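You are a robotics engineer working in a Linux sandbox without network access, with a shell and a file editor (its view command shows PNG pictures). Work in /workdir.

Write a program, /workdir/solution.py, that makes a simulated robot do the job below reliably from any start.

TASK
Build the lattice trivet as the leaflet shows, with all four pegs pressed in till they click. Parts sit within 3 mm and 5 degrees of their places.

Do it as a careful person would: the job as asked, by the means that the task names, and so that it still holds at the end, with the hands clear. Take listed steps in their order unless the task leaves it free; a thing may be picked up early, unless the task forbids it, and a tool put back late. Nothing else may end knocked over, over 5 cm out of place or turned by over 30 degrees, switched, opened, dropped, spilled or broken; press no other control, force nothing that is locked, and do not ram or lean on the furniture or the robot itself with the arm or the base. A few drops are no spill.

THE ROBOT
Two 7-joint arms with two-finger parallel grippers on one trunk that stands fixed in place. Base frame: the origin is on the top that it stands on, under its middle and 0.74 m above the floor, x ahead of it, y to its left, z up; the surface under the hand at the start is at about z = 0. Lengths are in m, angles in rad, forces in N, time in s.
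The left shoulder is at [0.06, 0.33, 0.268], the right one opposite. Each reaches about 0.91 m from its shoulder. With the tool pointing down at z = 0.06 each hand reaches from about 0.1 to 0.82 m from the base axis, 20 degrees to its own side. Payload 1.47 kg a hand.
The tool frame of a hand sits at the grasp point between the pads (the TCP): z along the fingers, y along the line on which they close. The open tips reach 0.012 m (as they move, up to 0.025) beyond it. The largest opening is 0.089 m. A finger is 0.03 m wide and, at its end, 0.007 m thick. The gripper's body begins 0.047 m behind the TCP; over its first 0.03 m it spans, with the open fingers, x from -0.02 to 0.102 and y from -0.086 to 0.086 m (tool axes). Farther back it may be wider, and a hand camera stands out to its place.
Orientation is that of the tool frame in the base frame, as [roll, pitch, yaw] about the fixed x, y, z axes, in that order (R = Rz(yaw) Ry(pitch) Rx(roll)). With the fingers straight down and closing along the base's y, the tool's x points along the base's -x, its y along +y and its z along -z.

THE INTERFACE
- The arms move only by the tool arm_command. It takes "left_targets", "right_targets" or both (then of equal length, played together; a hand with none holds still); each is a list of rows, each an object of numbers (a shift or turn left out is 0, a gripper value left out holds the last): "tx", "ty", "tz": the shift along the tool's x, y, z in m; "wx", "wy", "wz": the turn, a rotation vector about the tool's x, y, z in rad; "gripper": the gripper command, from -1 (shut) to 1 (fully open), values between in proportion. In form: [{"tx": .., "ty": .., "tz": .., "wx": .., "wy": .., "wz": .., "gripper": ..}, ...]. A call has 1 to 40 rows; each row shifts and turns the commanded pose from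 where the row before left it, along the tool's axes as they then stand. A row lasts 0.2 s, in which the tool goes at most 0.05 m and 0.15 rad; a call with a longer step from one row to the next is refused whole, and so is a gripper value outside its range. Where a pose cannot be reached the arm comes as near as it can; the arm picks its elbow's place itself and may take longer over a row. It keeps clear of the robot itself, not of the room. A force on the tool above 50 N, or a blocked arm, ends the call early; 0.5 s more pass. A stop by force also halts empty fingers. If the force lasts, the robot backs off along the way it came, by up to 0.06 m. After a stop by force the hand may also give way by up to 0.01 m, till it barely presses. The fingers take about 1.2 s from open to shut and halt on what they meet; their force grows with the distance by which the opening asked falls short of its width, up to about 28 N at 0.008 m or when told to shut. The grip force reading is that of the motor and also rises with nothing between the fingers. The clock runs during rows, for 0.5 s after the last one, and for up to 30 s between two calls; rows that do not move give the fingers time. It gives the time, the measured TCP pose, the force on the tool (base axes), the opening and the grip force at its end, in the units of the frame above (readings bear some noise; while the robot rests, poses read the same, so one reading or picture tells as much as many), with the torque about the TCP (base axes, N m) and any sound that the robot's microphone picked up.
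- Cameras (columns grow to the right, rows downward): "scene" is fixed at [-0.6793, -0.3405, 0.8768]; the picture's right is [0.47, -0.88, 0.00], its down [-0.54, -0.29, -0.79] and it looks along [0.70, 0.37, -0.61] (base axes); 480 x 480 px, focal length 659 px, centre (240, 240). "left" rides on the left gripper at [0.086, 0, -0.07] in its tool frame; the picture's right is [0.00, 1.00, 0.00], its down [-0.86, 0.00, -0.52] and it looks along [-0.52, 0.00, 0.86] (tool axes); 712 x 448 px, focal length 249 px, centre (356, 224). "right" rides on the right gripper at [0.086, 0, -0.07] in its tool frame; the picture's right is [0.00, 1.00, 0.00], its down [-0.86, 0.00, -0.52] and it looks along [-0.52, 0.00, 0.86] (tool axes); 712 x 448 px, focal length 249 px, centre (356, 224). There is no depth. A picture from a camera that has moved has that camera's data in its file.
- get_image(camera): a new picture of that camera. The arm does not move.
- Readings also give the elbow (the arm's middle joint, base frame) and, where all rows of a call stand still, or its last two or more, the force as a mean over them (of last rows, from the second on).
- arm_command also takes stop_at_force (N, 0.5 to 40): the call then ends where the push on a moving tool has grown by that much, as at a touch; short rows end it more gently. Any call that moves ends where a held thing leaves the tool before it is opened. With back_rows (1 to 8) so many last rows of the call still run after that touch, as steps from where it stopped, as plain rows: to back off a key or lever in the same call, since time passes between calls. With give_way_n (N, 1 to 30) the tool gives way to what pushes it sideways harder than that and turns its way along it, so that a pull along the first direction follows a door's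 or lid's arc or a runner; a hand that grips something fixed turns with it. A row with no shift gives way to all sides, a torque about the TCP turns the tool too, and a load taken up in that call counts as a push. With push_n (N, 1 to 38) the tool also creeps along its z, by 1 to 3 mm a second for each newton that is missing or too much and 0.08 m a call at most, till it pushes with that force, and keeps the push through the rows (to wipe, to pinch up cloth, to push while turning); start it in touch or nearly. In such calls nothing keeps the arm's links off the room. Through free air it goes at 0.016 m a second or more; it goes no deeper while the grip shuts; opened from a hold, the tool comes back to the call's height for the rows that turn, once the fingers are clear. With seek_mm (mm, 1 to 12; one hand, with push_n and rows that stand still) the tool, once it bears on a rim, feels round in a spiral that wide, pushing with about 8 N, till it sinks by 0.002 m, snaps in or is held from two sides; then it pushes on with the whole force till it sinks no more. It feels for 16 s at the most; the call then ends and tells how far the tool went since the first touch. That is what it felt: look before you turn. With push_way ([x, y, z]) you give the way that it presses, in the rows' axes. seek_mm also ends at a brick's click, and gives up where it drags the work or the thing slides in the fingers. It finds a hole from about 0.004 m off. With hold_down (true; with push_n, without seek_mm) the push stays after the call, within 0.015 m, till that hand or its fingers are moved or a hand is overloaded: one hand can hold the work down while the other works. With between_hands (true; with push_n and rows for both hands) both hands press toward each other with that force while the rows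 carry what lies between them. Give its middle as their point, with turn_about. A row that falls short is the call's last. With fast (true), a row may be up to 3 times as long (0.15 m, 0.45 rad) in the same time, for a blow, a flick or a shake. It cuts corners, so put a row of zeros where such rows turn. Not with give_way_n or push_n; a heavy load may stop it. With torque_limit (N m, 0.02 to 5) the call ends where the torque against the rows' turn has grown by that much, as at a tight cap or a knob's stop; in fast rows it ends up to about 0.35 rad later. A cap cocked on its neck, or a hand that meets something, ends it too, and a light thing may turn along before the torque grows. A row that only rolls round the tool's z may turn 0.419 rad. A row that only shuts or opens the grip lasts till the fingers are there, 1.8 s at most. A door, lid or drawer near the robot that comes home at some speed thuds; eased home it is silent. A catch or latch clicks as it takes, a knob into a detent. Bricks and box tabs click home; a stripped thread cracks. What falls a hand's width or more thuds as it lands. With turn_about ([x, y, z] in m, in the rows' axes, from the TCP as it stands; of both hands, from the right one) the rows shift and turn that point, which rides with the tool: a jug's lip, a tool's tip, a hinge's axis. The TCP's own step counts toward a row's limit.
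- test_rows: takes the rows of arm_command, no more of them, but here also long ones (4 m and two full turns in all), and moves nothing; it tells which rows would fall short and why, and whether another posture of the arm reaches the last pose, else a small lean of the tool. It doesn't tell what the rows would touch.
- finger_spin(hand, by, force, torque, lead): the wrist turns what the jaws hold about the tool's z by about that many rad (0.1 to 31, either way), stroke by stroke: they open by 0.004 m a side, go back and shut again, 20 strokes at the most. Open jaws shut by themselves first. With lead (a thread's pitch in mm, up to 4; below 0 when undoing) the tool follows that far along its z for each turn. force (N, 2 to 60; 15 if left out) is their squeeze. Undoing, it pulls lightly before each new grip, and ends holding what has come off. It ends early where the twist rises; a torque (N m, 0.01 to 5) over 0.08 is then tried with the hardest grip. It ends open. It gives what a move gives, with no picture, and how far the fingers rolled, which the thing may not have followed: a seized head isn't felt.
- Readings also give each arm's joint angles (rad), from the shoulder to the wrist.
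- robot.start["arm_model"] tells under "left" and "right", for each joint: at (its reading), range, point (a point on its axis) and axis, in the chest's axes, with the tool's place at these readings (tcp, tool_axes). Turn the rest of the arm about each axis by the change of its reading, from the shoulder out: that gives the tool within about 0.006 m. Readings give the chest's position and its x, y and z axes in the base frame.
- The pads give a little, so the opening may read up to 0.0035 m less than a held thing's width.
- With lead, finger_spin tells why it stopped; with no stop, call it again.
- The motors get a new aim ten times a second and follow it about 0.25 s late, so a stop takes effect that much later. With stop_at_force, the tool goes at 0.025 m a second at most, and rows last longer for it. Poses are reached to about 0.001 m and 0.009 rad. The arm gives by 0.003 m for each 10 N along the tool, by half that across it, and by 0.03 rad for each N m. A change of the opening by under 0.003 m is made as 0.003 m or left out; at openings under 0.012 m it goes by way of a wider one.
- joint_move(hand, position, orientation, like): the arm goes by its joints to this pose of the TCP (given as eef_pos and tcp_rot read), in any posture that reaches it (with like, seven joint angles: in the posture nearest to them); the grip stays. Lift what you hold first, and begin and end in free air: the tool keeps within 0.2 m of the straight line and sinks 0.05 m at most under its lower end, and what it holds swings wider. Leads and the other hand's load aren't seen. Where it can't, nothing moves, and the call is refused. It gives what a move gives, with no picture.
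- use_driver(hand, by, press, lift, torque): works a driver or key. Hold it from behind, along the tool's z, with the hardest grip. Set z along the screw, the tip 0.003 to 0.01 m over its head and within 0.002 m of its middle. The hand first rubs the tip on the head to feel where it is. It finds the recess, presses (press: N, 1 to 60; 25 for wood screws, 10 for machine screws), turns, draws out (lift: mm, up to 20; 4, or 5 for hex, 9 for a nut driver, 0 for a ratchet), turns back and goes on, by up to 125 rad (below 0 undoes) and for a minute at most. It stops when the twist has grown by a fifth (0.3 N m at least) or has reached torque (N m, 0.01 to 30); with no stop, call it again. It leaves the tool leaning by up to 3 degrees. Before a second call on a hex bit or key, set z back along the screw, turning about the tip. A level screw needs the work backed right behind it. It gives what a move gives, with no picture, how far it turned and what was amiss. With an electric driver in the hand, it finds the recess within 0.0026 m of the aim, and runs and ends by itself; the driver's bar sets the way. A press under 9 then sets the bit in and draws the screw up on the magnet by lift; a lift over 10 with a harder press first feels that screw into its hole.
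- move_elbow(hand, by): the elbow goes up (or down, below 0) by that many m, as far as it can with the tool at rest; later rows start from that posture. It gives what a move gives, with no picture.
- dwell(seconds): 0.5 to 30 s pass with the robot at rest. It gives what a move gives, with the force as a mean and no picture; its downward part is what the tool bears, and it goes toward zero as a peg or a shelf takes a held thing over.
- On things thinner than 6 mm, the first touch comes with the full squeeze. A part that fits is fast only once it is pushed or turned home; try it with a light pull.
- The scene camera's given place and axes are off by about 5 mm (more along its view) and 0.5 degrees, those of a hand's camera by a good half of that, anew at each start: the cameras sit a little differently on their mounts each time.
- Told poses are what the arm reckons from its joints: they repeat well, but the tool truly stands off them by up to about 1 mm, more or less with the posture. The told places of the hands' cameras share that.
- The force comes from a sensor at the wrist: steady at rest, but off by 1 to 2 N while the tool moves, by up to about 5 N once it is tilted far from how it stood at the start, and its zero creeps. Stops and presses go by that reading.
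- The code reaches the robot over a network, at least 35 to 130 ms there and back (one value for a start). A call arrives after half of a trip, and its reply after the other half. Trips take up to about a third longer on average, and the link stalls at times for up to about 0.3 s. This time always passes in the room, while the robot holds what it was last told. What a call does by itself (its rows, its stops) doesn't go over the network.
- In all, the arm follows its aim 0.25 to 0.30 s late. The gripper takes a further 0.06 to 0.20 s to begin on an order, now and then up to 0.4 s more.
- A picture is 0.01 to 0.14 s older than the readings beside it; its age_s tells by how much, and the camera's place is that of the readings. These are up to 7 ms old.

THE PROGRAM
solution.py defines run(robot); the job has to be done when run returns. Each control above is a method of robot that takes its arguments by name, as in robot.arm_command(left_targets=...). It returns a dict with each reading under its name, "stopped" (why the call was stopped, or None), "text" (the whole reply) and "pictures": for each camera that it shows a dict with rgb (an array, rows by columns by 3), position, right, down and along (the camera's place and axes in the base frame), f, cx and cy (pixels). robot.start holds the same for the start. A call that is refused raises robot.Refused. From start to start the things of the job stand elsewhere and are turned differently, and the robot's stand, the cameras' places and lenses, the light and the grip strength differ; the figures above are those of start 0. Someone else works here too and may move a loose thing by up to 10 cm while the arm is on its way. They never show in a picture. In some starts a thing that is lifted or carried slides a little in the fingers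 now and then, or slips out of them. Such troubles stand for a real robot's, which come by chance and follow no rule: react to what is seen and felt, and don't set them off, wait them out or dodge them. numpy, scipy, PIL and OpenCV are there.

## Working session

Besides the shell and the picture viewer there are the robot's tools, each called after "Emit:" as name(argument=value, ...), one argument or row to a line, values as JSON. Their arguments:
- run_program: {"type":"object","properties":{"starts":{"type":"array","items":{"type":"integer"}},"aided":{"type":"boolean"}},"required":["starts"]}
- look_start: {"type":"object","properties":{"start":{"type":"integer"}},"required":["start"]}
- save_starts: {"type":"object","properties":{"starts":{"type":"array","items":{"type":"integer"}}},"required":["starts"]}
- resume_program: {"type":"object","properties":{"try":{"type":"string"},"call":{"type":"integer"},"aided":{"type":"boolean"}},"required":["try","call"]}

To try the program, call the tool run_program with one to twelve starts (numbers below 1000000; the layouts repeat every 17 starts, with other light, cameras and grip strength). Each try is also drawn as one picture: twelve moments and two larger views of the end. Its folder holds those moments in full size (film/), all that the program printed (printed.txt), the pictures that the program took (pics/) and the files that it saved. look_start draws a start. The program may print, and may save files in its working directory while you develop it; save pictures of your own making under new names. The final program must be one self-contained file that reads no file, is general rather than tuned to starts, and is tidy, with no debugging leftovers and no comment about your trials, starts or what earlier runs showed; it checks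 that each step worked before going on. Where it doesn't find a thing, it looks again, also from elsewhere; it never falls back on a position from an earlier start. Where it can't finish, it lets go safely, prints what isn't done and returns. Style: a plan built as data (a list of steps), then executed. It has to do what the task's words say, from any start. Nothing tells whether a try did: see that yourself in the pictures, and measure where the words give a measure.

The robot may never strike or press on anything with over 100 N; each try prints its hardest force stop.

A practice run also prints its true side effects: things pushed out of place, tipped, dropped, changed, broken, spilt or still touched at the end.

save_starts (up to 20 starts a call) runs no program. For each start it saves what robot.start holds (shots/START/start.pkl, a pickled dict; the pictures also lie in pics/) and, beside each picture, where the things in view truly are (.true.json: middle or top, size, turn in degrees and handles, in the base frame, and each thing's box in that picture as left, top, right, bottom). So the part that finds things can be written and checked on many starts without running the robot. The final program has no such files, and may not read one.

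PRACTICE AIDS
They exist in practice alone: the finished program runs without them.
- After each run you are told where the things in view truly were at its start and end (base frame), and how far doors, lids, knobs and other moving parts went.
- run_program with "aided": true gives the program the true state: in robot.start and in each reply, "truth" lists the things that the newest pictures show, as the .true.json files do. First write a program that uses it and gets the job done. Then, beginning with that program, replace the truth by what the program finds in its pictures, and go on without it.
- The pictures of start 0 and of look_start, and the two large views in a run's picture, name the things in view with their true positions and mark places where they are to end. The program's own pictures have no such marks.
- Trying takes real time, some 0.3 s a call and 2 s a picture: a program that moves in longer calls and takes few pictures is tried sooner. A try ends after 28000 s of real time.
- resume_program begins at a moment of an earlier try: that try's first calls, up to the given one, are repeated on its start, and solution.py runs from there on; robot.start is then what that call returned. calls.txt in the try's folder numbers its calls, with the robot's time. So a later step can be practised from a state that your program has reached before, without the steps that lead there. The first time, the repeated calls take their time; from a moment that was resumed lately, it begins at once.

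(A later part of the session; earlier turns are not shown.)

```bash
cd /workdir && ls -la . dev runs && cat dev/base.py dev/ik.py dev/fit0.py && cat solution.py
```

```text
.:
total 36
drwxr-xr-x  7 agent agent 4096 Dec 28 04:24 .
drwxr-xr-x 22 root  root  4096 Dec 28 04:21 ..
drwxr-xr-x  2 agent agent 4096 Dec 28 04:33 dev
drwxr-xr-x  2 agent agent 4096 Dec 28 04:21 pics
drwxr-xr-x 10 agent agent 4096 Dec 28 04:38 runs
drwxr-xr-x 19 agent agent 4096 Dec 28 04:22 shots
-rw-r--r--  1 agent agent 4883 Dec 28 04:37 solution.py
drwxr-xr-x  3 agent agent 4096 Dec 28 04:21 start0

dev:
total 34428
drwxr-xr-x 2 agent agent    4096 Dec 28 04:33 .
drwxr-xr-x 7 agent agent    4096 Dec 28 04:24 ..
-rw-r--r-- 1 agent agent    1736 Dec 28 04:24 base.py
-rw-r--r-- 1 agent agent    3285 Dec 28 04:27 fit0.py
-rw-r--r-- 1 agent agent    1688 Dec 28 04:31 ik.py
-rw-r--r-- 1 agent agent    1695 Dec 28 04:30 kin0.py
-rw-r--r-- 1 agent agent 4057738 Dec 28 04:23 lefts.png
-rw-r--r-- 1 agent agent    1535 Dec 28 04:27 m1.pkl
-rw-r--r-- 1 agent agent    3222 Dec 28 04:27 m1.py
-rw-r--r-- 1 agent agent    1271 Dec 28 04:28 m2.py
-rw-r--r-- 1 agent agent    2504 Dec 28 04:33 m3.py
-rw-r--r-- 1 agent agent 4564478 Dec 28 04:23 rights.png
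-rw-r--r-- 1 agent agent 2969659 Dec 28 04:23 scenes0.png
-rw-r--r-- 1 agent agent 2625528 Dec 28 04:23 scenes1.png
-rw-r--r-- 1 agent agent     365 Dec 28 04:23 show.py
-rw-r--r-- 1 agent agent     298 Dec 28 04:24 up.py
-rw-r--r-- 1 agent agent 1699515 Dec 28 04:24 v004.png
-rw-r--r-- 1 agent agent 1721058 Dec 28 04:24 v006.png
-rw-r--r-- 1 agent agent 1718826 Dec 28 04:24 v008.png
-rw-r--r-- 1 agent agent 1461333 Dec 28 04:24 v011.png
-rw-r--r-- 1 agent agent 1411461 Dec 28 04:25 v013.png
-rw-r--r-- 1 agent agent 1553722 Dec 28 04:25 v015.png
-rw-r--r-- 1 agent agent 1536791 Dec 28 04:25 v018.png
-rw-r--r-- 1 agent agent 1485665 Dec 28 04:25 v020.png
-rw-r--r-- 1 agent agent 1385464 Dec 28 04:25 v022.png
-rw-r--r-- 1 agent agent 1638614 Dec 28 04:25 v025.png
-rw-r--r-- 1 agent agent 1740970 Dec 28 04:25 v028.png
-rw-r--r-- 1 agent agent 1648210 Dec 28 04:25 v031.png
-rw-r--r-- 1 agent agent 1946800 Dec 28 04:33 z.png

runs:
total 40
drwxr-xr-x 10 agent agent 4096 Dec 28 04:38 .
drwxr-xr-x  7 agent agent 4096 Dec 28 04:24 ..
drwxr-xr-x  3 agent agent 4096 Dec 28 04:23 002_start3
drwxr-xr-x  4 agent agent 4096 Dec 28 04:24 003_start0
drwxr-xr-x  4 agent agent 4096 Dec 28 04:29 004_start0
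drwxr-xr-x  4 agent agent 4096 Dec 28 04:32 005_start0
drwxr-xr-x  4 agent agent 4096 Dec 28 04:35 006_start0
drwxr-xr-x  4 agent agent 4096 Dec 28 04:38 007_start12
drwxr-xr-x  4 agent agent 4096 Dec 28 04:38 007_start4
drwxr-xr-x  4 agent agent 4096 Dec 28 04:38 007_start9
import numpy as np, pickle
from scipy.spatial.transform import Rotation as Rot
def pose(r,h):
    return np.array(r[h+'_eef_pos']), Rot.from_euler('xyz',r[h+'_tcp_rot']).as_matrix()
def down(yaw,tilt=0.0):
    return (Rot.from_euler('z',yaw)*Rot.from_euler('y',tilt)).as_matrix()@np.diag([-1.,1,-1])
def rows_to(p0,R0,p1,R1,step=0.045,turn=0.14,grip=None):
    rv=Rot.from_matrix(R0.T@R1).as_rotvec()
    n=max(1,int(np.ceil(max(np.linalg.norm(p1-p0)/step,np.linalg.norm(rv)/turn))))
    rows=[];R=R0
    for i in range(n):
        t=R.T@(p1-p0)/n; w=rv/n
        d=dict(tx=t[0],ty=t[1],tz=t[2],wx=w[0],wy=w[1],wz=w[2])
        d={k:float(v) for k,v in d.items()}
        if grip is not None: d['gripper']=grip
        rows.append(d); R=R@Rot.from_rotvec(w).as_matrix()
    return rows
class B:
    def __init__(s,robot):
        s.r=robot; s.last=robot.start; s.shots=[]
    def go(s,h,p,R,grip=None,**k):
        p0,R0=pose(s.last,h)
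        rows=rows_to(p0,R0,np.array(p,float),R,grip=grip)
        for i in range(0,len(rows),40):
            s.last=s.r.arm_command(**{h+'_targets':rows[i:i+40]},**k)
        p1,R1=pose(s.last,h)
        print('go',h,np.round(p,4),'err',np.round((p1-p)*1000,1),np.round(np.degrees(Rot.from_matrix(R.T@R1).as_rotvec()),2),s.last['stopped'],list(s.last.get('pictures',{})),s.last[h+'_joint angles'])
        return s.last
    def snap(s,h):
        r=s.r.get_image(camera=h)
        s.shots.append((h,r['pictures'][h],r.get('truth'),{k:v for k,v in r.items() if k not in('pictures','truth')}))
        return r
    def camgo(s,h,c,yaw,tilt):
        R=down(yaw,tilt)
        return s.go(h,np.array(c)-R@np.array([0.086,0,-0.07]),R)
    def save(s):
        pickle.dump(s.shots,open('shots.pkl','wb'))
def spin(axis,a):
    a=np.asarray(a,float); c,s=np.cos(a),np.sin(a); i,j=(axis+1)%3,(axis+2)%3
    R=np.zeros(a.shape+(3,3)); R[...,axis,axis]=1; R[...,i,i]=R[...,j,j]=c; R[...,j,i]=s; R[...,i,j]=-s
    return R
def wrap(a): return (a+np.pi)%(2*np.pi)-np.pi
U=np.array([.0525,0,.293]);F=np.array([-.0776,0,.3426]);H=np.array([-.076,0,.2468]);R0=np.diag([-1.,-1,1])
LO=np.array([-3.054,-2.024,-3.054,-.052,-3.054,-1.658,-3.054]);HI=np.array([3.054,2.059,3.054,3.159,3.054,3.106,3.054])
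def ik(h,p,R):
    sg=-1 if h=='left' else 1; S=np.array([.06,-sg*.33,.268])
    a7=np.linspace(-3.05,3.05,245); R6=R@R0@spin(2,-a7); W=p-R6@H
    v=np.einsum('nji,nj->ni',R6,S-W); d2=(v**2).sum(1)
    with np.errstate(invalid='ignore'):
        a4=np.arccos((d2-U@U-F@F)/2/np.linalg.norm(U)/np.linalg.norm(F))+np.arctan2(U[0],U[2])-np.arctan2(F[0],F[2])
        v4=-(spin(1,-a4)@U+F); out=[]
        for s6 in(1,-1):
            a6=wrap(s6*np.arccos(v4[:,2]/np.hypot(v[:,0],v[:,2]))-np.arctan2(v[:,0],v[:,2]))
            v5=np.einsum('nij,nj->ni',spin(1,a6),v); a5=wrap(np.arctan2(v4[:,1],v4[:,0])-np.arctan2(v5[:,1],v5[:,0]))
            R3=R6@spin(1,-a6)@spin(2,-a5)@spin(1,-a4)
            for s2 in(1,-1):
                a2=s2*np.arccos(R3[:,2,2]); a1=np.arctan2(s2*R3[:,1,2],s2*R3[:,0,2]); a3=np.arctan2(s2*R3[:,2,1],-s2*R3[:,2,0])
                out.append(np.c_[sg*a1,a2,sg*a3,a4,sg*a5,a6,sg*a7])
    q=np.vstack(out); return q[((q>LO)&(q<HI)).all(1)]
def plain(h,p,R):
    q=ik(h,np.array(p,float),R)
    m=np.minimum(q-LO,HI-q)
    c=q[:,2]**2+q[:,4]**2+(np.maximum(0,0.35-m)**2).sum(1)*30
    return q[c.argmin()]
def rpy(R): return [float(v) for v in Rot.from_matrix(R).as_euler('xyz')]
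import numpy as np, cv2, pickle
from scipy.spatial.transform import Rotation as Rot
from scipy.ndimage import map_coordinates, gaussian_filter
from scipy.optimize import least_squares
def T(p=(0,0,0),R=np.eye(3)):
    M=np.eye(4); M[:3,:3]=R; M[:3,3]=p; return M
def exp(x): return T(x[:3],Rot.from_rotvec(x[3:6]).as_matrix())
def ap(M,P): return P@M[:3,:3].T+M[:3,3]
inv=np.linalg.inv
def camT(p):
    R=np.column_stack([p['right'],p['down'],p['along']]); U,_,V=np.linalg.svd(R)
    return T(p['position'],U@V)
def inside(boxes,P):
    return ((P[:,None]>boxes[None,:,0])&(P[:,None]<boxes[None,:,1])).all(2).any(1)
def edges(boxes,step=0.002):
    P=[];D=[]
    for b in boxes:
        for a in range(3):
            u,v=(a+1)%3,(a+2)%3
            L=b[1,a]-b[0,a]; n=max(1,int(L/step))
            for i in (0,1):
                for j in (0,1):
                    p=np.zeros((n,3)); p[:,a]=b[0,a]+(np.arange(n)+.5)*L/n; p[:,u]=b[i,u]; p[:,v]=b[j,v]
                    e=np.eye(3)*1e-4
                    c=sum(inside(boxes,p+s*e[u]+t*e[v]).astype(int) for s in(-1,1) for t in(-1,1))
                    p=p[c==1]; P.append(p); D.append(np.tile(np.eye(3)[a],(len(p),1)))
    return np.vstack(P),np.vstack(D)
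def hidden(boxes,eye,P):
    d=P-eye; d[np.abs(d)<1e-9]=1e-9
    t0=(boxes[None,:,0]+1e-4-eye)/d[:,None]; t1=(boxes[None,:,1]-1e-4-eye)/d[:,None]
    a=np.minimum(t0,t1).max(2); b=np.maximum(t0,t1).min(2)
    return ((a<b)&(a<1)&(b>0)).any(1)
def proj(Pc,f=248.6,k=0,c=(355.5,223.5)):
    x=Pc[:,:2]/Pc[:,2:3]; r2=(x**2).sum(1,keepdims=True)
    return x*f*(1+k*r2)+c
def box(x0,x1,y0,y1,z0,z1): return np.array([[min(x0,x1),min(y0,y1),z0],[max(x0,x1),max(y0,y1),z1]])*1e-3
def frame(pitch=31.2,w=10,dep=9,floor=6):
    B=[]; c=(np.arange(4)-1.5)*pitch; e=np.r_[-78,np.c_[c-w/2,c+w/2].ravel(),78].reshape(-1,2)
    for s in(-1,1):
        B+=[box(s*(78+dep),s*95,-78,78,0,26),box(s*78,s*95,-95,95,0,floor),box(-95,95,s*78,s*95,0,floor),box(-95,95,s*(78+dep),s*95,0,16),box(s*78,s*95,78,95,0,16),box(s*78,s*95,-78,-95,0,16)]
        for a,b in e: B+=[box(s*78,s*95,a,b,0,26),box(a,b,s*78,s*95,0,16)]
    return np.array(B)
def search(img,uv,n,rad):
    s=np.arange(-rad-1,rad+1.01,0.5)
    q=uv[:,None]+s[None,:,None]*n[:,None]
    t=np.c_[-n[:,1],n[:,0]]
    v=0
    for o in(-1,0,1):
        qq=(q+o*t[:,None]).astype(np.float32)
        v=v+cv2.remap(img,qq[...,0],qq[...,1],cv2.INTER_LINEAR)/3
    g=np.linalg.norm(v[:,2:]-v[:,:-2],axis=2); s=s[1:-1]
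    w=g*np.exp(-0.5*(s/rad)**2)
    i=np.clip(w.argmax(1),1,len(s)-2); r=np.arange(len(i))
    a,b,c=g[r,i-1],g[r,i],g[r,i+1]
    off=s[i]+0.5*np.clip(0.5*(a-c)/np.minimum(a-2*b+c,-1e-6),-1,1)
    return off,b
def fingers(rgb):
    m=np.zeros(rgb.shape[:2],np.uint8)
    for sx in(1,-1):
        pl=np.array([[100,448],[90,320],[110,265],[135,265],[210,370],[270,390],[356,440],[356,448]]); pl[:,0]=356+sx*pl[:,0]
        cv2.fillPoly(m,[pl],1)
    m[425:]=1; return m
def ortho(rgb,C,M,z,x0,x1,y0,y1,res,f=248.6,axis=2):
    X,Y=np.meshgrid(np.arange(x0,x1,res),np.arange(y1,y0,-res))
    cols=[X.ravel(),Y.ravel()]; cols.insert(axis,np.full(X.size,z))
    P=np.column_stack(cols)*1e-3
    uv=proj(ap(inv(C)@M,P),f).astype(np.float32).reshape(*X.shape,2)
    return cv2.remap(rgb,uv[...,0],uv[...,1],cv2.INTER_CUBIC)
import numpy as np, pickle
from scipy.spatial.transform import Rotation as Rot
def pose(r,h):
    return np.array(r[h+'_eef_pos']), Rot.from_euler('xyz',r[h+'_tcp_rot']).as_matrix()
def down(yaw,tilt=0.0):
    return (Rot.from_euler('z',yaw)*Rot.from_euler('y',tilt)).as_matrix()@np.diag([-1.,1,-1])
def rows_to(p0,R0,p1,R1,step=0.045,turn=0.14,grip=None):
    rv=Rot.from_matrix(R0.T@R1).as_rotvec()
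    n=max(1,int(np.ceil(max(np.linalg.norm(p1-p0)/step,np.linalg.norm(rv)/turn))))
    rows=[];R=R0
    for i in range(n):
        t=R.T@(p1-p0)/n; w=rv/n
        d=dict(tx=t[0],ty=t[1],tz=t[2],wx=w[0],wy=w[1],wz=w[2])
        d={k:float(v) for k,v in d.items()}
        if grip is not None: d['gripper']=grip
        rows.append(d); R=R@Rot.from_rotvec(w).as_matrix()
    return rows
class B:
    def __init__(s,robot):
        s.r=robot; s.last=robot.start; s.shots=[]
    def go(s,h,p,R,grip=None,**k):
        p0,R0=pose(s.last,h)
        rows=rows_to(p0,R0,np.array(p,float),R,grip=grip)
        for i in range(0,len(rows),40):
            s.last=s.r.arm_command(**{h+'_targets':rows[i:i+40]},**k)
        p1,R1=pose(s.last,h)
        print('go',h,np.round(p,4),'err',np.round((p1-p)*1000,1),np.round(np.degrees(Rot.from_matrix(R.T@R1).as_rotvec()),2),s.last['stopped'],list(s.last.get('pictures',{})),s.last[h+'_joint angles'])
        return s.last
    def snap(s,h):
        r=s.r.get_image(camera=h)
        s.shots.append((h,r['pictures'][h],r.get('truth'),{k:v for k,v in r.items() if k not in('pictures','truth')}))
        return r
    def camgo(s,h,c,yaw,tilt):
        R=down(yaw,tilt)
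        return s.go(h,np.array(c)-R@np.array([0.086,0,-0.07]),R)
    def save(s):
        pickle.dump(s.shots,open('shots.pkl','wb'))
def spin(axis,a):
    a=np.asarray(a,float); c,s=np.cos(a),np.sin(a); i,j=(axis+1)%3,(axis+2)%3
    R=np.zeros(a.shape+(3,3)); R[...,axis,axis]=1; R[...,i,i]=R[...,j,j]=c; R[...,j,i]=s; R[...,i,j]=-s
    return R
def wrap(a): return (a+np.pi)%(2*np.pi)-np.pi
U=np.array([.0525,0,.293]);F=np.array([-.0776,0,.3426]);H=np.array([-.076,0,.2468]);R0=np.diag([-1.,-1,1])
LO=np.array([-3.054,-2.024,-3.054,-.052,-3.054,-1.658,-3.054]);HI=np.array([3.054,2.059,3.054,3.159,3.054,3.106,3.054])
def ik(h,p,R):
    sg=-1 if h=='left' else 1; S=np.array([.06,-sg*.33,.268])
    a7=np.linspace(-3.05,3.05,245); R6=R@R0@spin(2,-a7); W=p-R6@H
    v=np.einsum('nji,nj->ni',R6,S-W); d2=(v**2).sum(1)
    with np.errstate(invalid='ignore'):
        a4=np.arccos((d2-U@U-F@F)/2/np.linalg.norm(U)/np.linalg.norm(F))+np.arctan2(U[0],U[2])-np.arctan2(F[0],F[2])
        v4=-(spin(1,-a4)@U+F); out=[]
        for s6 in(1,-1):
            a6=wrap(s6*np.arccos(v4[:,2]/np.hypot(v[:,0],v[:,2]))-np.arctan2(v[:,0],v[:,2]))
            v5=np.einsum('nij,nj->ni',spin(1,a6),v); a5=wrap(np.arctan2(v4[:,1],v4[:,0])-np.arctan2(v5[:,1],v5[:,0]))
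            R3=R6@spin(1,-a6)@spin(2,-a5)@spin(1,-a4)
            for s2 in(1,-1):
                a2=s2*np.arccos(R3[:,2,2]); a1=np.arctan2(s2*R3[:,1,2],s2*R3[:,0,2]); a3=np.arctan2(s2*R3[:,2,1],-s2*R3[:,2,0])
                out.append(np.c_[sg*a1,a2,sg*a3,a4,sg*a5,a6,sg*a7])
    q=np.vstack(out); return q[((q>LO)&(q<HI)).all(1)]
def plain(h,p,R):
    q=ik(h,np.array(p,float),R)
    m=np.minimum(q-LO,HI-q)
    c=q[:,2]**2+q[:,4]**2+(np.maximum(0,0.35-m)**2).sum(1)*30
    return q[c.argmin()]
def rpy(R): return [float(v) for v in Rot.from_matrix(R).as_euler('xyz')]
def run(robot):
    b=B(robot); rad=np.radians
    def jm(h,p,yaw,tilt=0):
        R=down(rad(yaw),rad(tilt)); q=plain(h,p,R)
        try:
            b.last=robot.joint_move(hand=h,position=list(map(float,p)),orientation=rpy(R),like=list(q))
        except robot.Refused as e:
            print('refused',h,p,yaw,e)
    def snap(h,tag):
        r=robot.get_image(camera=h)
        b.shots.append(dict(tag=tag,hand=h,pic=r['pictures'][h],truth=r.get('truth'),read={k:v for k,v in b.last.items() if k not in('pictures','truth','arm_model')}))
    import io,contextlib
    with contextlib.redirect_stdout(io.StringIO()):
        for h in('left','right'):
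            p,R=pose(b.last,h); b.go(h,[p[0],p[1],0.36],R,grip=-0.5)
    jm('right',[0.30,-0.36,0.36],150)
    jm('left',[0.45,0.40,0.35],180,15); snap('left','over')
    jm('left',[0.40,0.22,0.35],190,15); snap('left','over')
    f=[t for t in robot.start['truth'] if t['name']=='trivet frame'][0]['centre']
    az=np.degrees(np.arctan2(f[1]-0.33,f[0]-0.06))
    for d in (100,180,260): jm('left',[f[0],f[1],0.16],az+d); snap('left','cal')
    jm('left',[0.3,0.3,0.35],180)
    jm('left',[0.25,0.58,0.35],180,15); snap('left','over')
    jm('right',[0.28,-0.18,0.35],180,15); snap('right','over')
    jm('right',[0.28,0.0,0.35],200,15); snap('right','over')
    az=np.degrees(np.arctan2(f[1]+0.33,f[0]-0.06))
    for d in (100,180,260): jm('right',[f[0],f[1],0.16],az+d); snap('right','cal')
    b.save()
```

```bash
cd /workdir && cat dev/m1.py dev/m2.py dev/m3.py dev/up.py dev/show.py; cat shots/0/pics/000_scene.true.json | head -c 3000
```

```text
import sys; sys.path.insert(0,'dev')
from fit0 import *
S=pickle.load(open('runs/003_start0/shots.pkl','rb'))
ids=[3,4,5,6,9]
def frame(pitch=32,w=10,dep=10.3,floor=6,I=77):
    B=[]; c=(np.arange(4)-1.5)*pitch; e=np.r_[-I,np.c_[c-w/2,c+w/2].ravel(),I].reshape(-1,2)
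    for s in(-1,1):
        B+=[box(s*(I+dep),s*95,-I,I,0,26),box(s*I,s*95,-95,95,0,floor),box(-95,95,s*I,s*95,0,floor),box(-95,95,s*(I+dep),s*95,0,16),box(s*I,s*95,I,95,0,16),box(s*I,s*95,-I,-95,0,16)]
        for a,b in e: B+=[box(s*I,s*95,a,b,0,26),box(a,b,s*I,s*95,0,16)]
    return np.array(B)
F=frame(); P,D=edges(F)
keep=~((np.abs(P[:,:2]).min(1)<0.06)&(np.abs(P[:,:2]).max(1)>0.0771)&(np.abs(P[:,:2]).max(1)<0.0872)&(P[:,2]>0.01))
P,D=P[keep],D[keep]
kx=np.array([0,11,21,43,53,77,87.3,95])*1e-3; kz=np.array([0,6,16,26])*1e-3
def warp(p,d):
    q=p.copy()
    for a in(0,1): q[:,a]+=np.sign(p[:,a])*np.interp(np.abs(p[:,a]),kx,np.r_[0,d[:6],0])
    q[:,2]+=np.interp(p[:,2],kz,np.r_[0,d[6:8],0]); return q
M0=T([.303,.162,0],Rot.from_euler('z',-138,degrees=True).as_matrix())
x=np.zeros(21+6*len(ids))
def unpack(x,j): return M0@exp(np.r_[x[0],x[1],0,0,0,x[2]]),camT(S[ids[j]][1])@exp(x[3:9])@exp(x[21+6*j:27+6*j]),248.6*(1+x[9]),x[10]
for rad in (12,8,5,3,2,2,1.5):
    obs=[]
    for j,i in enumerate(ids):
        rgb=S[i][1]['rgb']; img=gaussian_filter(rgb.astype(np.float32),(0.6,0.6,0))
        M,C,f,k=unpack(x,j); A=inv(C)@M; Pw=warp(P,x[11:19])
        uv=proj(ap(A,Pw),f,k); d=proj(ap(A,Pw+D*1e-4),f,k)-uv; d/=np.linalg.norm(d,axis=1,keepdims=True); n=np.c_[-d[:,1],d[:,0]]
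        ok=~hidden(F,inv(A)[:3,3],P)&(uv[:,0]>5)&(uv[:,0]<706)&(uv[:,1]>5)&(uv[:,1]<442)&(ap(A,P)[:,2]>0.02)
        ok[ok]&=fingers(rgb)[uv[ok,1].astype(int),uv[ok,0].astype(int)]==0
        off,g=search(img,uv[ok],n[ok],rad); good=g>8
        obs.append((P[ok][good],(uv[ok]+off[:,None]*n[ok])[good],n[ok][good]))
    def res(x):
        r=[]
        for j,(p,q,n) in enumerate(obs):
            M,C,f,k=unpack(x,j); e=((proj(ap(inv(C)@M,warp(p,x[11:19])),f,k)-q)*n).sum(1); c=rad/5
            r.append(np.sign(e)*c*np.sqrt(np.log1p((e/c)**2)))
        return np.concatenate(r+[(x[21:].reshape(-1,6)/[3e-4,3e-4,3e-4,1e-3,1e-3,1e-3]).ravel()*1,x[9:21]*(1e5 if rad>3 else 1)])
    o=least_squares(res,x,x_scale=1e-3); x=o.x
    print(rad,np.round(x[:19]*1e3,2),np.median(np.abs(o.fun)))
print(np.round(x[21:].reshape(-1,6)*1e3,2))
cams={}
for j,i in enumerate(ids):
    M,C,f,k=unpack(x,j); cams[i]=C
pickle.dump((M,cams,x),open('dev/m1.pkl','wb'))
def grid(im,x0,x1,y0,y1,res):
    im=np.clip(im*1.4,0,255).astype(np.uint8)
    for v in range(int(np.ceil(x0/5))*5,int(x1),5):
        u=int(round((v-x0)/res)); cv2.line(im,(u,0),(u,12),(255,0,0),1); 
        if v%10==0: cv2.putText(im,str(v),(u-8,26),0,0.4,(255,0,0))
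    for v in range(int(np.ceil(y0/5))*5,int(y1),5):
        u=int(round((y1-v)/res)); cv2.line(im,(0,u),(12,u),(255,0,0),1); cv2.putText(im,str(v),(14,u+4),0,0.4,(255,0,0))
    return im
Mr=M@exp([0,0,0,0,0,np.pi/2])
a=grid(ortho(S[6][1]['rgb'],cams[6],Mr,26,0,100,-100,-70,0.0625,f),0,100,-100,-70,.0625)
b=grid(ortho(S[9][1]['rgb'],cams[9],M,16,0,100,70,100,0.0625,f),0,100,70,100,.0625)
cv2.imwrite('dev/z.png',np.vstack([a,b])[...,::-1])
import sys; sys.path.insert(0,'dev')
from fit0 import *
S=pickle.load(open('runs/003_start0/shots.pkl','rb'))
src=open('dev/m1.py').read(); exec(src[src.index('def frame'):src.index('kx=')])
M,cams,x=pickle.load(open('dev/m1.pkl','rb'))
for i in (3,4,5,6,9):
    rgb=S[i][1]['rgb']; img=gaussian_filter(rgb.astype(np.float32),(0.6,0.6,0))
    C=camT(S[i][1]); y=np.zeros(6)
    Ms=M@exp([-0.0035*(i==9),0,0,0,0,0]); A0=inv(cams[i])@Ms
    for rad in(4,3,2,2,1.5):
        A=A0@exp(y)
        uv=proj(ap(A,P)); d=proj(ap(A,P+D*1e-4))-uv; d/=np.linalg.norm(d,axis=1,keepdims=True); n=np.c_[-d[:,1],d[:,0]]
        ok=~hidden(F,inv(A)[:3,3],P)&(uv[:,0]>5)&(uv[:,0]<706)&(uv[:,1]>5)&(uv[:,1]<442)&(ap(A,P)[:,2]>0.02)
        ok[ok]&=fingers(rgb)[uv[ok,1].astype(int),uv[ok,0].astype(int)]==0
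        off,g=search(img,uv[ok],n[ok],rad); good=g>8
        p,q,n=P[ok][good],(uv[ok]+off[:,None]*n[ok])[good],n[ok][good]
        o=least_squares(lambda y:((proj(ap(A0@exp(y),p))-q)*n).sum(1),y,loss='cauchy',f_scale=rad/5,x_scale=1e-3); y=o.x
    Ct=M@inv(A0@exp(y)); E=inv(C)@Ct
    print(i,S[i][1]['position'],S[i][1]['age_s'],'world diff',np.round((Ct-C)[:3,3]*1e3,2),'cam',np.round(E[:3,3]*1e3,2),np.round(Rot.from_matrix(E[:3,:3]).as_rotvec()*1e3,1),np.median(np.abs(o.fun)))
import sys; sys.path.insert(0,'dev')
from fit0 import *
np.set_printoptions(precision=2,suppress=True,linewidth=150)
S=pickle.load(open('runs/003_start0/shots.pkl','rb'))
src=open('dev/m1.py').read(); exec(src[src.index('def grid'):src.index('Mr=')])
E=exp(np.array([-0.6,0,4.6,4.8,-10.4,8.6])*1e-3)
c=(np.arange(4)-1.5)*32; e=np.r_[-86.5,np.c_[c-4.9,c+4.9].ravel(),86.5].reshape(-1,2)
dark=np.array([box(-86.5,86.5,-4.5,4.5,0,10)]+[box(a,b,-4.5,4.5,0,20) for a,b in e])
pale=np.array([box(-77,77,-4.5,4.5,10,20)]+[box(a,b,-4.5,4.5,0,10) for a,b in e])
keeper=np.array([box(-95,95,-8.5,8.5,0,10)])
block=np.array([box(-100,100,-16,16,0,18)])
def fit(i,F,xy,yaw):
    P,D=edges(F)
    rgb=S[i][1]['rgb']; img=gaussian_filter(rgb.astype(np.float32),(0.6,0.6,0)); L=np.log(img+8); ch=np.dstack([L[...,0]-L[...,2]]*3)*100
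    C=camT(S[i][1])@E; y=np.zeros(6)
    M=T([*xy,0],Rot.from_euler('z',yaw,degrees=True).as_matrix()); A0=inv(C)@M
    for rad in(10,8,6,4,3,2,2,1.5):
        A=A0@exp(y)
        uv=proj(ap(A,P)); d=proj(ap(A,P+D*1e-4))-uv; d/=np.linalg.norm(d,axis=1,keepdims=True); n=np.c_[-d[:,1],d[:,0]]
        ok=~hidden(F,inv(A)[:3,3],P)&(uv[:,0]>5)&(uv[:,0]<706)&(uv[:,1]>5)&(uv[:,1]<442)&(ap(A,P)[:,2]>0.02)
        ok[ok]&=fingers(rgb)[uv[ok,1].astype(int),uv[ok,0].astype(int)]==0
        off,g=search(ch if rad>3 else img,uv[ok],n[ok],rad); good=g>8
        p,q,n=P[ok][good],(uv[ok]+off[:,None]*n[ok])[good],n[ok][good]
        o=least_squares(lambda y:np.r_[((proj(ap(A0@exp(y),p))-q)*n).sum(1),y[3:5]*100],y,loss='soft_l1',f_scale=rad/8,x_scale=1e-3); y=o.x
    print(i,y*1e3,np.median(np.abs(o.fun)))
    return rgb,C,M@exp(y)
r=0.125; ims=[]
rgb,C,M=fit(8,dark,(0.503,0.383),-54); ims.append(grid(ortho(rgb,C,M,20,-100,100,-12,12,r),-100,100,-12,12,r))
rgb,C,M=fit(7,dark,(0.516,0.17),-47); ims.append(grid(ortho(rgb,C,M,20,-100,100,-12,12,r),-100,100,-12,12,r))
rgb,C,M=fit(3,dark,(0.486,0.256),-50); ims.append(grid(ortho(rgb,C,M,-4.5,-100,100,-4,26,r,axis=1),-100,100,-4,26,r))
rgb,C,M=fit(8,keeper,(0.54,0.444),-44); ims.append(grid(ortho(rgb,C,M,10,-100,100,-12,12,r),-100,100,-12,12,r))
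rgb,C,M=fit(3,pale,(0.138,0.049),-45); ims.append(grid(ortho(rgb,C,M,20,-100,100,-12,12,r),-100,100,-12,12,r))
rgb,C,M=fit(9,pale,(0.271,-0.001),-49); ims.append(grid(ortho(rgb,C,M,4.5,-100,100,-4,26,r,axis=1),-100,100,-4,26,r))
rgb,C,M=fit(6,block,(0.401,0.049),-142); ims.append(grid(ortho(rgb,C,M,34,-100,100,-14,14,r),-100,100,-14,14,r))
cv2.imwrite('dev/z.png',np.vstack(ims)[...,::-1])
import sys
from PIL import Image
def up(src,dst,k=2,box=None,rot=True,gain=1.0):
    im=Image.open(src).convert('RGB')
    if rot: im=im.rotate(180)
    if box: im=im.crop(box)
    im=im.point(lambda v:min(255,int(v*gain)))
    im.resize((int(im.width*k),int(im.height*k)),Image.LANCZOS).save(dst)
import json, pickle, numpy as np
from PIL import Image
for s in range(17):
    t=json.load(open(f'shots/{s}/pics/000_scene.true.json'))['things']
    print('---',s)
    for x in sorted(t,key=lambda x:x['name']): print('  ',x['name'],x['centre'],x['size'],x['yaw'],x['tilt'], [k for k in x if k not in('name','centre','size','yaw','tilt','foot_top_z','box')] or '')
{"time_s": 0.0, "things": [{"name": "trivet frame", "centre": [0.303, 0.162, 0.013], "size": [0.19, 0.19, 0.026], "yaw": -138.0, "tilt": 0, "foot_top_z": [0.0, 0.026], "box": [199, 209, 309, 285]}, {"name": "dark slat", "centre": [0.516, 0.17, 0.01], "size": [0.173, 0.009, 0.02], "yaw": -47.0, "tilt": 0, "foot_top_z": [0.0, 0.02], "box": [254, 185, 326, 204]}, {"name": "pale slat", "centre": [0.271, -0.001, 0.01], "size": [0.173, 0.009, 0.02], "yaw": -49.0, "tilt": 0, "foot_top_z": [0.0, 0.02], "box": [274, 267, 358, 289]}, {"name": "dark slat", "centre": [0.486, 0.256, 0.01], "size": [0.173, 0.009, 0.02], "yaw": -50.0, "tilt": 0, "foot_top_z": [0.0, 0.02], "box": [238, 183, 288, 198]}, {"name": "pale slat", "centre": [0.138, 0.049, 0.01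], "size": [0.173, 0.009, 0.02], "yaw": -45.0, "tilt": 0, "foot_top_z": [0.0, 0.02], "box": [219, 296, 308, 325]}, {"name": "dark slat", "centre": [0.518, 0.296, 0.01], "size": [0.173, 0.009, 0.02], "yaw": -47.0, "tilt": 0, "foot_top_z": [0.0, 0.02], "box": [208, 171, 278, 190]}, {"name": "pale slat", "centre": [0.244, -0.115, 0.01], "size": [0.173, 0.009, 0.02], "yaw": -37.0, "tilt": 0, "foot_top_z": [0.0, 0.02], "box": [325, 287, 403, 323]}, {"name": "dark slat", "centre": [0.503, 0.383, 0.01], "size": [0.173, 0.009, 0.02], "yaw": -54.0, "tilt": 0, "foot_top_z": [0.0, 0.02], "box": [174, 168, 244, 182]}, {"name": "pale slat", "centre": [0.18, -0.13, 0.01], "size": [0.173, 0.009, 0.02], "yaw": -33.0, "tilt": 0, "foot_top_z": [0.0, 0.02], "box": [321, 309, 401, 350]}, {"name": "keeper bar", "centre": [0.54, 0.444, 0.005], "size": [0.19, 0.017, 0.01], "yaw": -44.0, "tilt": 0, "foot_top_z": [0.0, 0.01], "box": [158, 158, 233, 173]}, {"name": "keeper bar", "centre": [0.081, -0.166, 0.005], "size": [0.19, 0.017, 0.01], "yaw": -68.0, "tilt": 0, "foot_top_z": [0.0, 0.01], "box": [306, 364, 420, 384]}, {"name": "black peg", "centre": [0.46, 0.095, 0.019], "size": [0.016, 0.016, 0.03], "yaw": -142.0, "tilt": 0, "foot_top_z": [0.004, 0.034], "box": [307, 205, 314, 214]}, {"name": "black peg", "centre": [0.421, 0.065, 0.019], "size": [0.016, 0.016, 0.03], "yaw": -142.0, "tilt": 0, "foot_top_z": [0.004, 0.034], "box": [313, 218, 320, 227]}, {"name": "black peg", "centre": [0.382, 0.034, 0.019], "size": [0.016, 0.016, 0.03], "yaw": -142.0, "tilt": 0, "foot_top_z": [0.004, 0.034], "box": [319, 232, 326, 241]}, {"name": "black peg", "centre": [0.342, 0.003, 0.019], "size": [0.016, 0.016, 0.03], "yaw": -142.0, "tilt": 0, "foot_top_z": [0.004, 0.034], "box": [325, 246, 333, 255]}, {"name":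 "lattice trivet leaflet", "centre": [0.553, -0.078, 0.133], "size": [0.42, 0.193, 0.265], "yaw": -135.0, "tilt": 0, "foot_top_z": [0.0, 0.265], "box": [322, 69, 480, 285]}]}
```

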